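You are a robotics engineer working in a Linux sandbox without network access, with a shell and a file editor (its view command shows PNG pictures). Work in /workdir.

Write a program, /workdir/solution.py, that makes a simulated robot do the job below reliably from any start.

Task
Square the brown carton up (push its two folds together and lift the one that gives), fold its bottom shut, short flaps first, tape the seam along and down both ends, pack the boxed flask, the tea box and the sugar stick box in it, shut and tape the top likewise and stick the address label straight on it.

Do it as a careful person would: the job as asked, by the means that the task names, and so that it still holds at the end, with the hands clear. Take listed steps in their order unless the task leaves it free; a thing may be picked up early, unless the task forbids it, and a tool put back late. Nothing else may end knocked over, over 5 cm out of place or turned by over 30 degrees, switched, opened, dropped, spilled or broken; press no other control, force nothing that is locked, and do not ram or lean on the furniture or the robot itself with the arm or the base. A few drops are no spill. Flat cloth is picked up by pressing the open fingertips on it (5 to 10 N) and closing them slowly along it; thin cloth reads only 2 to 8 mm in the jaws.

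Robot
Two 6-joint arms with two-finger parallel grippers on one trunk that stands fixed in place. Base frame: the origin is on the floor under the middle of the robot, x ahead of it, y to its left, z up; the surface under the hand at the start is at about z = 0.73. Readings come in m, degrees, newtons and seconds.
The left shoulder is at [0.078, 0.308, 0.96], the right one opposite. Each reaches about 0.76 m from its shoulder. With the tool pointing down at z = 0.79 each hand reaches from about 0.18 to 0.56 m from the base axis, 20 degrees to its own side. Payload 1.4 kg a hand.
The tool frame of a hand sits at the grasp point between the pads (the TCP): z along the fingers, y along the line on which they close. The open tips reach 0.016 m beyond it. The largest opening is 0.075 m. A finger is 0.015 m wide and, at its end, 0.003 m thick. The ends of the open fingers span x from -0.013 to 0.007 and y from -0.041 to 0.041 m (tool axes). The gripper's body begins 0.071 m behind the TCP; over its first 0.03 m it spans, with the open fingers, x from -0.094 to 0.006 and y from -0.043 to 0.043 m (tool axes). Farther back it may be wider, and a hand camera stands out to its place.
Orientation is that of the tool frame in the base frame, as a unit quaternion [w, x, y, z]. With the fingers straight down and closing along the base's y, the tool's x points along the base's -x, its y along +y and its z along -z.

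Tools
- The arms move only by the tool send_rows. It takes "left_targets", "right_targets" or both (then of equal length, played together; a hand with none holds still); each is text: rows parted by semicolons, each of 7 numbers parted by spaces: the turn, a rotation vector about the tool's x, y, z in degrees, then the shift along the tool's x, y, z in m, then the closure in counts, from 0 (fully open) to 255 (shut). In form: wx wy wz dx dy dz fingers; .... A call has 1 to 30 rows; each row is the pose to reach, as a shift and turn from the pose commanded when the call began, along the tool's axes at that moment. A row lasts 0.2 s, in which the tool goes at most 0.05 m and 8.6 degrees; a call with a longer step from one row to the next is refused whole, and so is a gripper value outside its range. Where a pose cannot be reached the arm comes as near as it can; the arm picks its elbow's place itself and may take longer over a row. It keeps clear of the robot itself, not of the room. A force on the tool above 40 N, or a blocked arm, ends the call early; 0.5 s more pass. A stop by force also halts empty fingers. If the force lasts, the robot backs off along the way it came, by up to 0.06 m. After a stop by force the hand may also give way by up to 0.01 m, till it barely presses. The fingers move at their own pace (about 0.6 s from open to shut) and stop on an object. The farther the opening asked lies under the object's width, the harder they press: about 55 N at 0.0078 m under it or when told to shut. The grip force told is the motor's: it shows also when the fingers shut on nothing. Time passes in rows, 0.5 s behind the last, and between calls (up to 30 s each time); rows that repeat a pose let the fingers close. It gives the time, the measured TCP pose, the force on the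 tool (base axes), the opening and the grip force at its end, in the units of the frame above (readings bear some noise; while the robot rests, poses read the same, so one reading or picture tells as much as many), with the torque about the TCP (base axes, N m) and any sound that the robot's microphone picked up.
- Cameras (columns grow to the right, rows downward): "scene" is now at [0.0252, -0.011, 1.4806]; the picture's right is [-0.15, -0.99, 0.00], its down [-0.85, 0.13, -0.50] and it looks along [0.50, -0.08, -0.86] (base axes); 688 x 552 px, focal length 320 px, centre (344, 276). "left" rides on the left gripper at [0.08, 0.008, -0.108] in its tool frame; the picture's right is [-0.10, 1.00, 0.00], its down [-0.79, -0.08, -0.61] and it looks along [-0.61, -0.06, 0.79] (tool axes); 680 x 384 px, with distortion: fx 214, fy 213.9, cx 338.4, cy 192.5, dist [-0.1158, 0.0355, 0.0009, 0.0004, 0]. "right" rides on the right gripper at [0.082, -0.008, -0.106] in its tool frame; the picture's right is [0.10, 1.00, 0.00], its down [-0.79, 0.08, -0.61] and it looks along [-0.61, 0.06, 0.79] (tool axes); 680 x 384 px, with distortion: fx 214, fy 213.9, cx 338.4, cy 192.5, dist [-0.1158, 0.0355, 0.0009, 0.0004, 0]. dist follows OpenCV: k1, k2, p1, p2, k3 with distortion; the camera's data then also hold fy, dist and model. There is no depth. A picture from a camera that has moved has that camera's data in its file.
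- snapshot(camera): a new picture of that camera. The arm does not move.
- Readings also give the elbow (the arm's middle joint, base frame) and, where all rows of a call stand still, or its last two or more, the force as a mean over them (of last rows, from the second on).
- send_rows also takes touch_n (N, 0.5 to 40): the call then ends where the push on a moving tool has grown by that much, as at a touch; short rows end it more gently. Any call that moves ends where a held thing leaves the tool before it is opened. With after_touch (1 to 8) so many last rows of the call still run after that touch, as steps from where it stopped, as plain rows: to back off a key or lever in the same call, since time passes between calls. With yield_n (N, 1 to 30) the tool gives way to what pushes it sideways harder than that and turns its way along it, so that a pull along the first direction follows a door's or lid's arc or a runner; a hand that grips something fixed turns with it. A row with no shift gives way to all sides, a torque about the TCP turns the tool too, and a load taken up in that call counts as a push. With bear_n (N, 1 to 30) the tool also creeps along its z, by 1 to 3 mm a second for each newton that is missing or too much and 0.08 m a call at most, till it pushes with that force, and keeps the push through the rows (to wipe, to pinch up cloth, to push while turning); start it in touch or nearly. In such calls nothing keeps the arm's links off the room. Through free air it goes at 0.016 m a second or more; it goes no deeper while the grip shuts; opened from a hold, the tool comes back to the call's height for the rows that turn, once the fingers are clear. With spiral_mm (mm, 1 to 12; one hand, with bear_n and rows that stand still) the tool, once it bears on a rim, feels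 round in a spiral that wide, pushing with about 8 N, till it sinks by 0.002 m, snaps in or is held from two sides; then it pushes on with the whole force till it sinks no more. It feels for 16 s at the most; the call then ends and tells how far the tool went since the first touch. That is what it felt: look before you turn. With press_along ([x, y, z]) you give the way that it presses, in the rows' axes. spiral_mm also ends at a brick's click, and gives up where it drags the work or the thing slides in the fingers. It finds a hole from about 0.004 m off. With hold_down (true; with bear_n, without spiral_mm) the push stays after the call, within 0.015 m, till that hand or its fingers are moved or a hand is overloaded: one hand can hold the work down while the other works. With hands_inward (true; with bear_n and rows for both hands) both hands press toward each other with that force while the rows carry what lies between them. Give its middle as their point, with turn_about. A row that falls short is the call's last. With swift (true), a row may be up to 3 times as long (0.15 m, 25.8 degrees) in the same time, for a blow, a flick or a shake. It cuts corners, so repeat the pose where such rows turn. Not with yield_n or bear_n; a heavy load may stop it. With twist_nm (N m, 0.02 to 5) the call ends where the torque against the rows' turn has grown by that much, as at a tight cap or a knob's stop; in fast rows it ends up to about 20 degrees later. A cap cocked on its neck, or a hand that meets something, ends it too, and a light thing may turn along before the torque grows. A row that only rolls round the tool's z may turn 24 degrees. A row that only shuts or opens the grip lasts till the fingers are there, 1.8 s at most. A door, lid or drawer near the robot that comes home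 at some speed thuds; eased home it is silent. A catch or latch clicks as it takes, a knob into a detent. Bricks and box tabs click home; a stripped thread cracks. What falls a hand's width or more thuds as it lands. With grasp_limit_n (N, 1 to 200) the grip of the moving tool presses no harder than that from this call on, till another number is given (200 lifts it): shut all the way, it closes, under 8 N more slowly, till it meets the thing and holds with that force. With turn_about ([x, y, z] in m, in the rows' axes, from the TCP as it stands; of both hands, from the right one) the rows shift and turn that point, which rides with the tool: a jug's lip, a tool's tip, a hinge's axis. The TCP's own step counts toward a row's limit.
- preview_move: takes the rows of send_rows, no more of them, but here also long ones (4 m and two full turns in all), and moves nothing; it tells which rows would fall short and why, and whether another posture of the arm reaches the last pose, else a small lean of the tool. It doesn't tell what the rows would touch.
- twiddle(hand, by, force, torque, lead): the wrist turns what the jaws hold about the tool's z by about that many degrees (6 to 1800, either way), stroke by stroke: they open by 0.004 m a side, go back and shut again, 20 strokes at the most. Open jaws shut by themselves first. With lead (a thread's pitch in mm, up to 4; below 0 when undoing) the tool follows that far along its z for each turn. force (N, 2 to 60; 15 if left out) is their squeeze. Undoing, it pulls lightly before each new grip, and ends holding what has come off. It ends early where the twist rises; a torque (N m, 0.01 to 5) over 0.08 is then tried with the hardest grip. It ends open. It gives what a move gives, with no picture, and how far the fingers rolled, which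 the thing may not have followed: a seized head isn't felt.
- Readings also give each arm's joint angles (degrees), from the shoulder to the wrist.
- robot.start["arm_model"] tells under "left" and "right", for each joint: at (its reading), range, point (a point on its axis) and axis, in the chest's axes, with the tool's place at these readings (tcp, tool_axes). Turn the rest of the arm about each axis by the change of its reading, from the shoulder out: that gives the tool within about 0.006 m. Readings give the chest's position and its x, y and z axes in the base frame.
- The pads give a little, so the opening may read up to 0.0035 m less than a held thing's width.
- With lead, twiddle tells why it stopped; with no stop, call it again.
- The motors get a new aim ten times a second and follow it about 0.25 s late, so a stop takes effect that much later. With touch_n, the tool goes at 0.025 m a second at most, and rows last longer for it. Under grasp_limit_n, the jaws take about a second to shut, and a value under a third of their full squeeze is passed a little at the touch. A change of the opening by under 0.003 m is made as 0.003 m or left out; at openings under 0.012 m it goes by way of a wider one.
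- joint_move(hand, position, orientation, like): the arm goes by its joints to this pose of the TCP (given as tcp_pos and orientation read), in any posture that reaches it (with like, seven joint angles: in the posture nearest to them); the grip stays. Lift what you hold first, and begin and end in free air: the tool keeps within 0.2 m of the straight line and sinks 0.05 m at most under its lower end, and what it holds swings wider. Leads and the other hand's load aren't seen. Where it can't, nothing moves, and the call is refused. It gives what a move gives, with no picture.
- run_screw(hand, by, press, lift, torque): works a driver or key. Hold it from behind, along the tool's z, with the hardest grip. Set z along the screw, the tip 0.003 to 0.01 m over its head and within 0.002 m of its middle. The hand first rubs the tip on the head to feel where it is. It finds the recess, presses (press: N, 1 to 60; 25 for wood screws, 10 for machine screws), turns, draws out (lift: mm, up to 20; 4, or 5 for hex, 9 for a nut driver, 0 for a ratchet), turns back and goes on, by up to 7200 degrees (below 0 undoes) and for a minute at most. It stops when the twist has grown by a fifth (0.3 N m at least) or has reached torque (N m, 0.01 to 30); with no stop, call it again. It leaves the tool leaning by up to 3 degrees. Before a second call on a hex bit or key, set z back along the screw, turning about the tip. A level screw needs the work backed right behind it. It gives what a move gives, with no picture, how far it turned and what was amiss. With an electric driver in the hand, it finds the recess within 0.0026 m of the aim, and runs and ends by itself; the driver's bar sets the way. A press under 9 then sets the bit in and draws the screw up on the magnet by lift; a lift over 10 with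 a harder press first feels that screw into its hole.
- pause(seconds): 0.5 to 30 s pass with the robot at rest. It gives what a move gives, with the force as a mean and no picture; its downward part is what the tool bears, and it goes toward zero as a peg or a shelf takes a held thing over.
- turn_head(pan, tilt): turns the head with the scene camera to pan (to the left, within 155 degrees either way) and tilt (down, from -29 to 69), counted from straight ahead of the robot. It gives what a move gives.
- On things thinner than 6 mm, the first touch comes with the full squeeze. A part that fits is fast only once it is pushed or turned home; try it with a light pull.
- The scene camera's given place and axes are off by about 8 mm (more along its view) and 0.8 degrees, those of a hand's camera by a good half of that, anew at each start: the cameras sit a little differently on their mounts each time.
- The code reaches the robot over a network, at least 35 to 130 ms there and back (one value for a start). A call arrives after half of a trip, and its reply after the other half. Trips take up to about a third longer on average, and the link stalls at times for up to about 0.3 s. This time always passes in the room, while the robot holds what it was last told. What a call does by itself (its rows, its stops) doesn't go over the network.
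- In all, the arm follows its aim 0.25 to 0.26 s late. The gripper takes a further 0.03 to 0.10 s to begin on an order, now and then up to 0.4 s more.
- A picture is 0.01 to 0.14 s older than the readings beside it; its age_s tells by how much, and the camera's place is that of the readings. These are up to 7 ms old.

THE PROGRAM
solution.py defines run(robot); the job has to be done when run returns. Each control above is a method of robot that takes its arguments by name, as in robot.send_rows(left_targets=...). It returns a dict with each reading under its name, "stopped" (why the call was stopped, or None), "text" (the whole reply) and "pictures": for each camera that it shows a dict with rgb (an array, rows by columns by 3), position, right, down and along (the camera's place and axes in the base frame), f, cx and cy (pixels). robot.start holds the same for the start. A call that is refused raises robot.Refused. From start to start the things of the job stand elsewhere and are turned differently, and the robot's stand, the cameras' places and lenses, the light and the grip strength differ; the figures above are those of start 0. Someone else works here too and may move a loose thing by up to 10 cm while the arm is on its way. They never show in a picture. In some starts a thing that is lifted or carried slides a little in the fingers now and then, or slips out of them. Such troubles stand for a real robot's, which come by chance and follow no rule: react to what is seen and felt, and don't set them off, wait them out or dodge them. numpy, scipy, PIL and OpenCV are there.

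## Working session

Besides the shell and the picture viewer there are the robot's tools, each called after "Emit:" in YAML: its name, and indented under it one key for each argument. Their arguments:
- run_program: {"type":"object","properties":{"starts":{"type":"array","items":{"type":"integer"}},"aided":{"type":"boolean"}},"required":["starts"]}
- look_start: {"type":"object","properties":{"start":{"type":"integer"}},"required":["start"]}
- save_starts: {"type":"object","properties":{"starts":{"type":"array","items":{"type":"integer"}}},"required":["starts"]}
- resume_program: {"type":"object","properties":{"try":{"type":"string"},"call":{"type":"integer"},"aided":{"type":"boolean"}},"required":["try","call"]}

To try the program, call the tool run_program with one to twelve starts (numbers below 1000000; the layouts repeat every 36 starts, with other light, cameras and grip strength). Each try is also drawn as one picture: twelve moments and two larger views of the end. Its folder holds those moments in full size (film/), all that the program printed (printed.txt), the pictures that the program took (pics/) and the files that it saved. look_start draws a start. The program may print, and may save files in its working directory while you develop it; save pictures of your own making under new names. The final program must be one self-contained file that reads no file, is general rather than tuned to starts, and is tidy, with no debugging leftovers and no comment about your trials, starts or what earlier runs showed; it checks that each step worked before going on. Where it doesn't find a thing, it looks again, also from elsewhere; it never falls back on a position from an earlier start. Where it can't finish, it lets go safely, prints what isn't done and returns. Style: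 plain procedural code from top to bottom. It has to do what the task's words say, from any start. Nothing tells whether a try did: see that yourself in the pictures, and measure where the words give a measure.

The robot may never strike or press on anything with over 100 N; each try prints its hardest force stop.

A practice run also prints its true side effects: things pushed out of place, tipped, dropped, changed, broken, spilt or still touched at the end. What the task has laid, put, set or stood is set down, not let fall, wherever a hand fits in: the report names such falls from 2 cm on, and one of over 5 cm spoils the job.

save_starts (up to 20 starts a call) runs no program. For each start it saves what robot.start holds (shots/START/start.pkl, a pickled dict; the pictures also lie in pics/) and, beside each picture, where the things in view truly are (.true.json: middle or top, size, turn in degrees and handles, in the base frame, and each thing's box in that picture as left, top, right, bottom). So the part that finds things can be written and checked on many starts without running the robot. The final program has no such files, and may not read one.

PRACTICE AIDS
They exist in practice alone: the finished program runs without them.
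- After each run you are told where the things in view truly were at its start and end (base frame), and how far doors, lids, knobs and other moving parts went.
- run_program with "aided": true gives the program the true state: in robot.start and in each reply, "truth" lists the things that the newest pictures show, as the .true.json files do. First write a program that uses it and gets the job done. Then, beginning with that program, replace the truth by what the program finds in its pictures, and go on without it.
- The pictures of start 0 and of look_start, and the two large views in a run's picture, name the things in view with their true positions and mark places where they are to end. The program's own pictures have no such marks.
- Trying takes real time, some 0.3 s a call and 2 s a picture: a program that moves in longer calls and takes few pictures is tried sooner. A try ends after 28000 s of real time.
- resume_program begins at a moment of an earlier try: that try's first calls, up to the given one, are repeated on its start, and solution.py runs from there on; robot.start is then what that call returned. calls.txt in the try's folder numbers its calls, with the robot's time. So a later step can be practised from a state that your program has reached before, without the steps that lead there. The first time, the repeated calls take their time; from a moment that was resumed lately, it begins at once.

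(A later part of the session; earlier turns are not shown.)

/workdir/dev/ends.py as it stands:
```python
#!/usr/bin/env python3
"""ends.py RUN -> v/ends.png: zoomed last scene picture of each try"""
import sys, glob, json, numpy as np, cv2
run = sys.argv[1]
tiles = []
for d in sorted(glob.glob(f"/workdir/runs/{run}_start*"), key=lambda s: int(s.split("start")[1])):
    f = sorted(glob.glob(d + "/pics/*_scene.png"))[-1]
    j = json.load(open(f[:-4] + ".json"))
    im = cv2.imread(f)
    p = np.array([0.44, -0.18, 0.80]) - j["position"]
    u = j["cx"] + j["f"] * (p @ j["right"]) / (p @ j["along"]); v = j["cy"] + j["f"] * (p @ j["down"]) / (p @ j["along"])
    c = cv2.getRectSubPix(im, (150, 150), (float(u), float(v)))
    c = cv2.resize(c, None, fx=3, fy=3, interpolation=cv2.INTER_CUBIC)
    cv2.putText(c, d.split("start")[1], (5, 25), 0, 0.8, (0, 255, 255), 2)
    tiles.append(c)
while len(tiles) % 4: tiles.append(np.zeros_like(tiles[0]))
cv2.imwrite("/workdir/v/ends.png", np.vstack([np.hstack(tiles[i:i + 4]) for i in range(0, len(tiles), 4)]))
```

```bash
cd /workdir && md5sum solution.py solution_run154.py.bak && python3 dev/ends.py 156; python3 dev/tapes.py 156; python3 dev/gunback.py 156
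```

```text
b45e5d5d9aafa36969039fd6164ed6ce  solution.py
b45e5d5d9aafa36969039fd6164ed6ce  solution_run154.py.bak
270 [272, 490]
271 [296, 500]
272 [268, 472]
273 [266, 466]
274 [267, 493]
275 [240, 442]
276 [282, 486]
277 [257, 470]
278 [285, 493]
279 [285, 486]
280 [268, 490]
281 [244, 446]
270 gun off by 7 mm, -1 deg
271 gun off by 8 mm, 1 deg
272 gun off by 4 mm, 0 deg
273 gun off by 3 mm, -0 deg
274 gun off by 8 mm, 1 deg
275 gun off by 11 mm, -1 deg
276 gun off by 3 mm, -0 deg
277 gun off by 3 mm, 0 deg
278 gun off by 4 mm, 0 deg
279 gun off by 6 mm, -9 deg
280 gun off by 11 mm, 0 deg
281 gun off by 7 mm, 0 deg
```

View /workdir/v/ends.png

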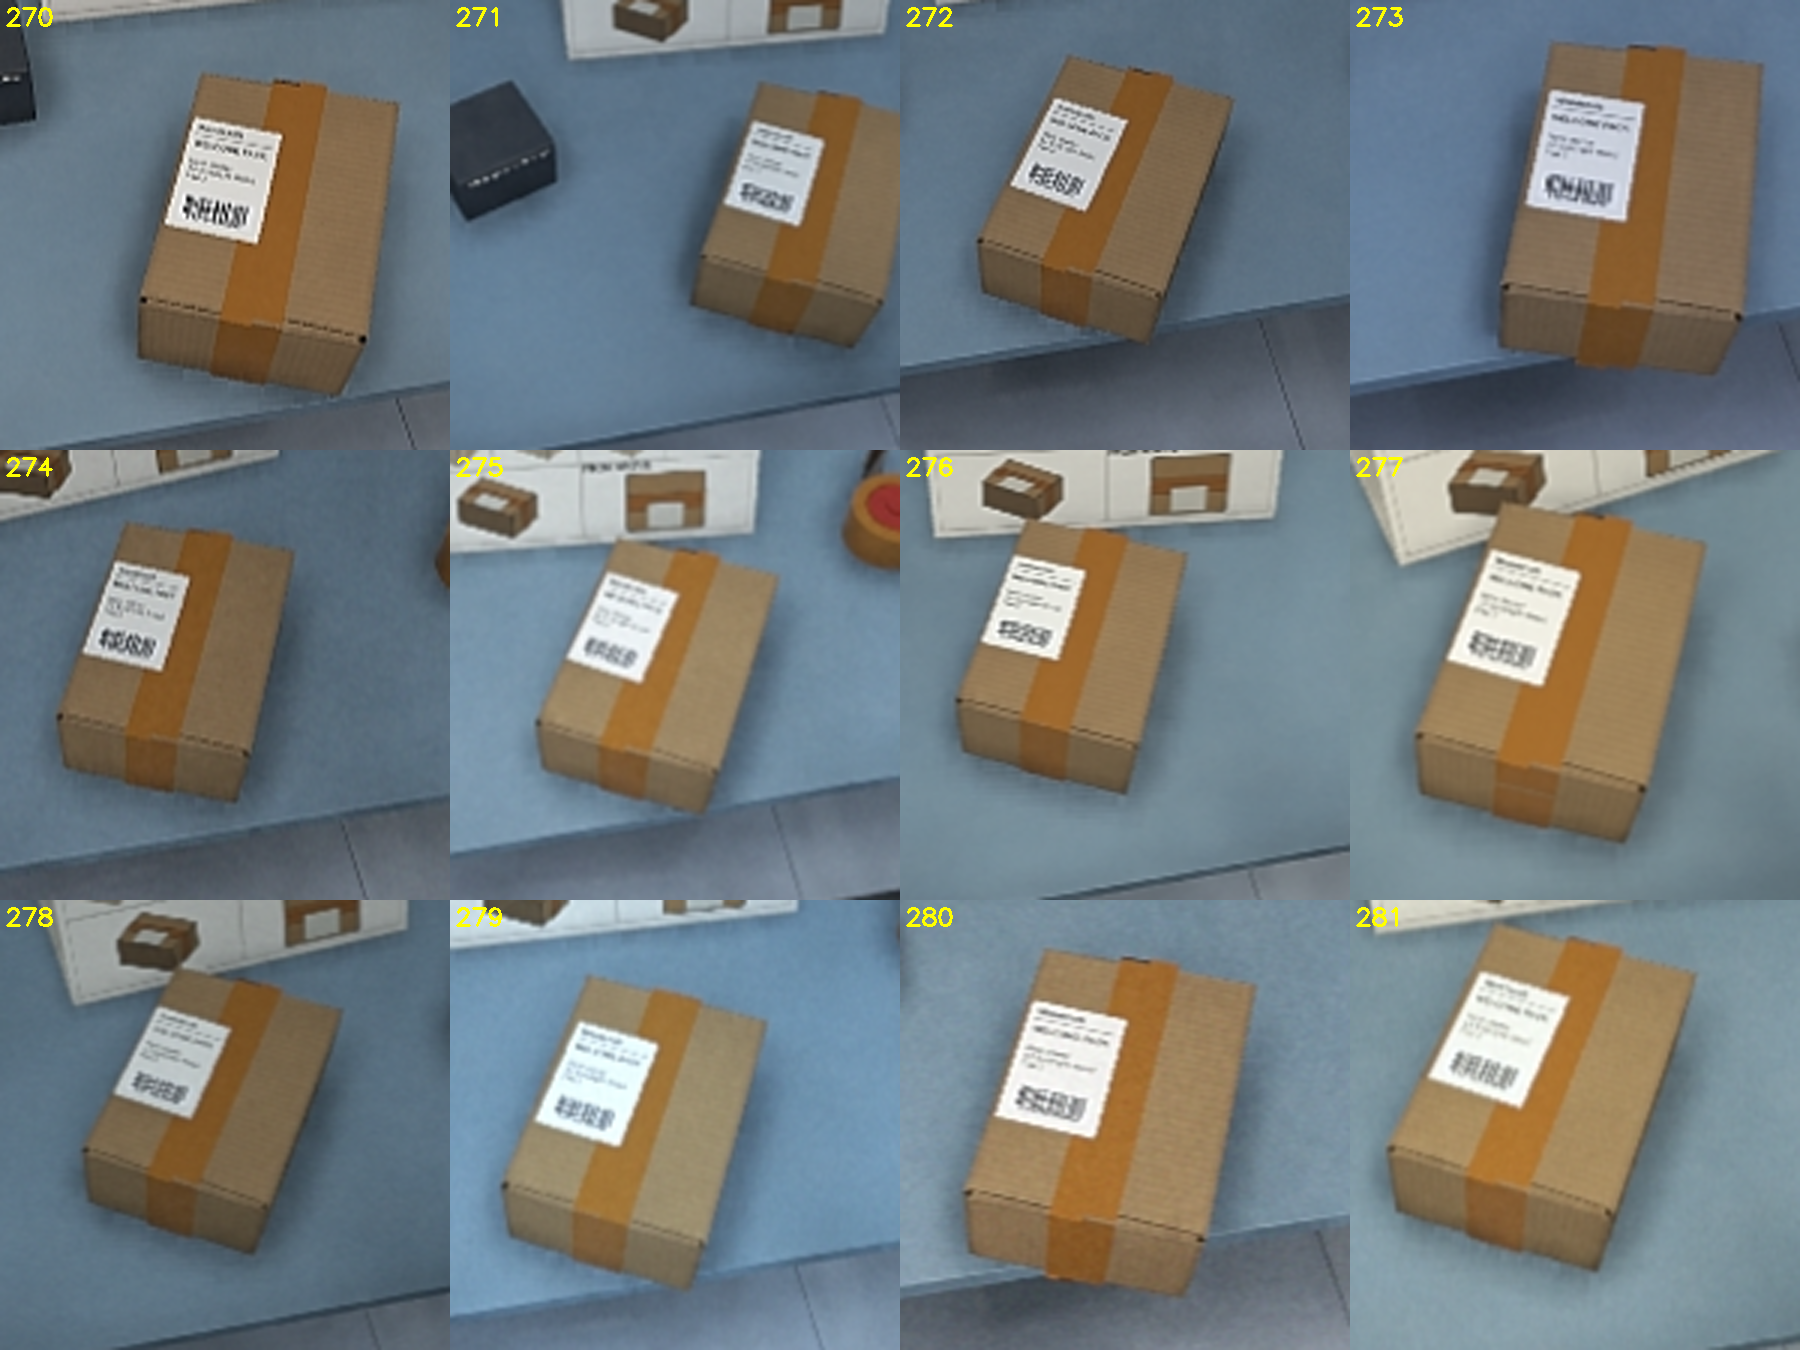

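View /workdir/v/tapes.png

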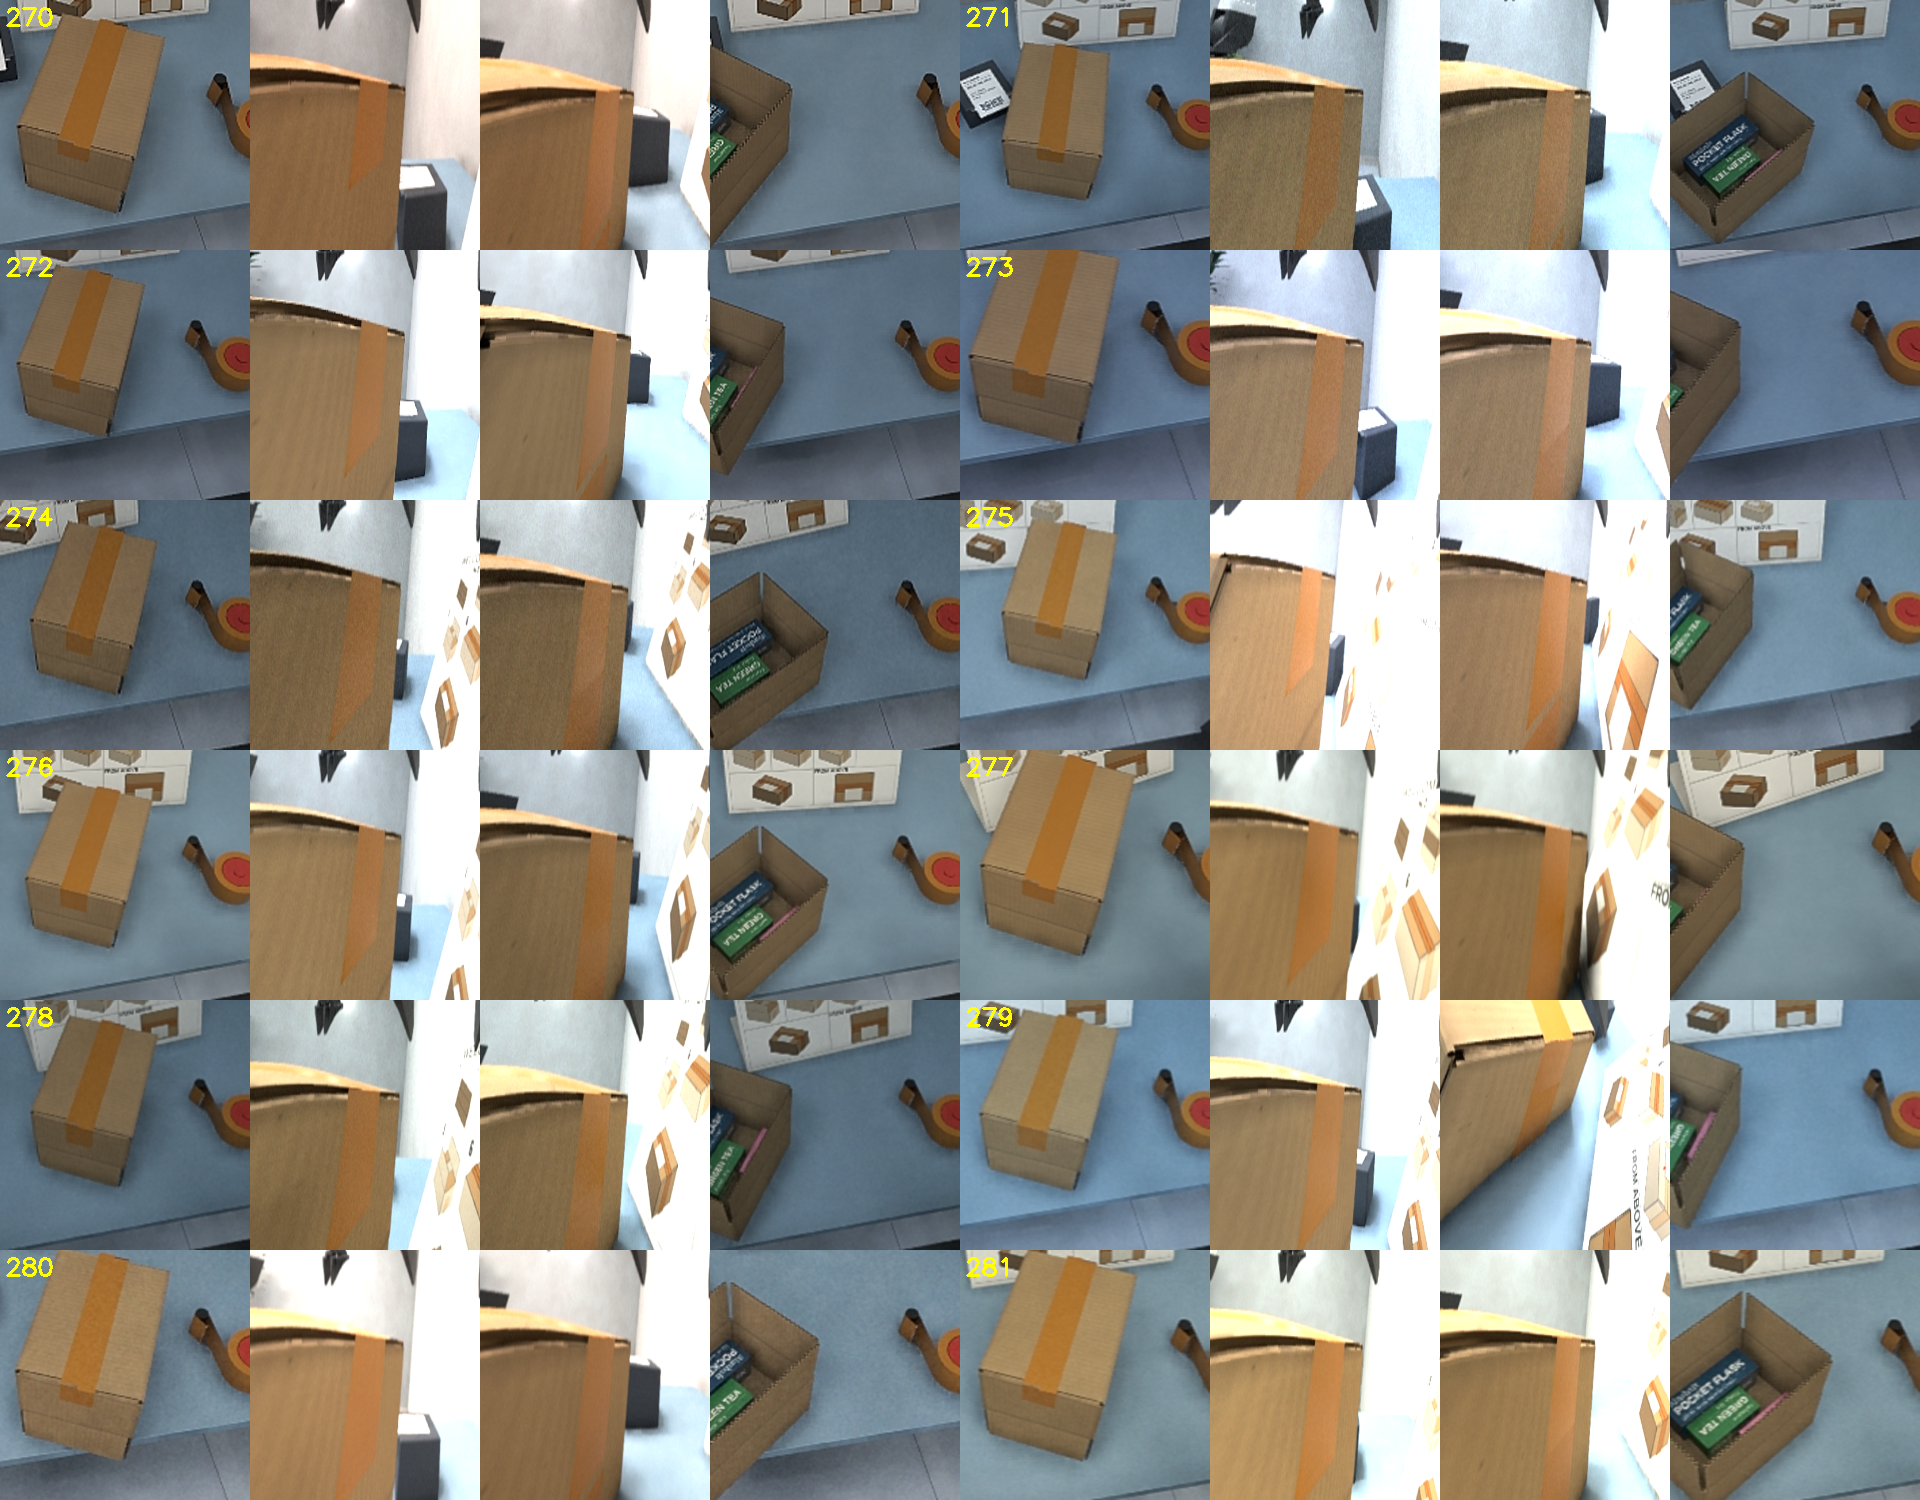

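```bash
cd /workdir && python3 -m py_compile solution.py && wc -l solution.py && grep -nE '^\s*(import|from) ' solution.py; echo '--- file access / aids'; grep -nE 'open\(|np\.load|imread|imwrite|pickle|truth|\.save\(|savez' solution.py; echo '--- trial talk'; grep -niE '#.*(trial|earlier run|start [0-9]|debug|todo|run [0-9])' solution.py; echo '--- dirs'; ls -d */ | head -30; cat dev/ends.py | head -20
```

```text
2530 solution.py
5:import re
6:from contextlib import suppress
7:from itertools import product
9:import cv2
10:import numpy as np
11:from scipy.ndimage import map_coordinates
12:from scipy.spatial.transform import Rotation
--- file access / aids
1427:def pop_open(flat):
1504:    over_fold(*pop_open(THINGS["flat"]), 60)
--- trial talk
--- dirs
__pycache__/
dev/
pics/
runs/
shots/
src/
src_ctx12/
src_ctx15/
src_ctx16/
src_ctx18/
src_ctx19/
src_ctx20/
src_ctx21/
src_ctx22/
src_ctx23/
src_ctx24/
src_ctx26/
src_run151/
src_run154/
start0/
v/
#!/usr/bin/env python3
"""ends.py RUN -> v/ends.png: zoomed last scene picture of each try"""
import sys, glob, json, numpy as np, cv2
run = sys.argv[1]
tiles = []
for d in sorted(glob.glob(f"/workdir/runs/{run}_start*"), key=lambda s: int(s.split("start")[1])):
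    f = sorted(glob.glob(d + "/pics/*_scene.png"))[-1]
    j = json.load(open(f[:-4] + ".json"))
    im = cv2.imread(f)
    p = np.array([0.44, -0.18, 0.80]) - j["position"]
    u = j["cx"] + j["f"] * (p @ j["right"]) / (p @ j["along"]); v = j["cy"] + j["f"] * (p @ j["down"]) / (p @ j["along"])
    c = cv2.getRectSubPix(im, (150, 150), (float(u), float(v)))
    c = cv2.resize(c, None, fx=3, fy=3, interpolation=cv2.INTER_CUBIC)
    cv2.putText(c, d.split("start")[1], (5, 25), 0, 0.8, (0, 255, 255), 2)
    tiles.append(c)
while len(tiles) % 4: tiles.append(np.zeros_like(tiles[0]))
cv2.imwrite("/workdir/v/ends.png", np.vstack([np.hstack(tiles[i:i + 4]) for i in range(0, len(tiles), 4)]))
```

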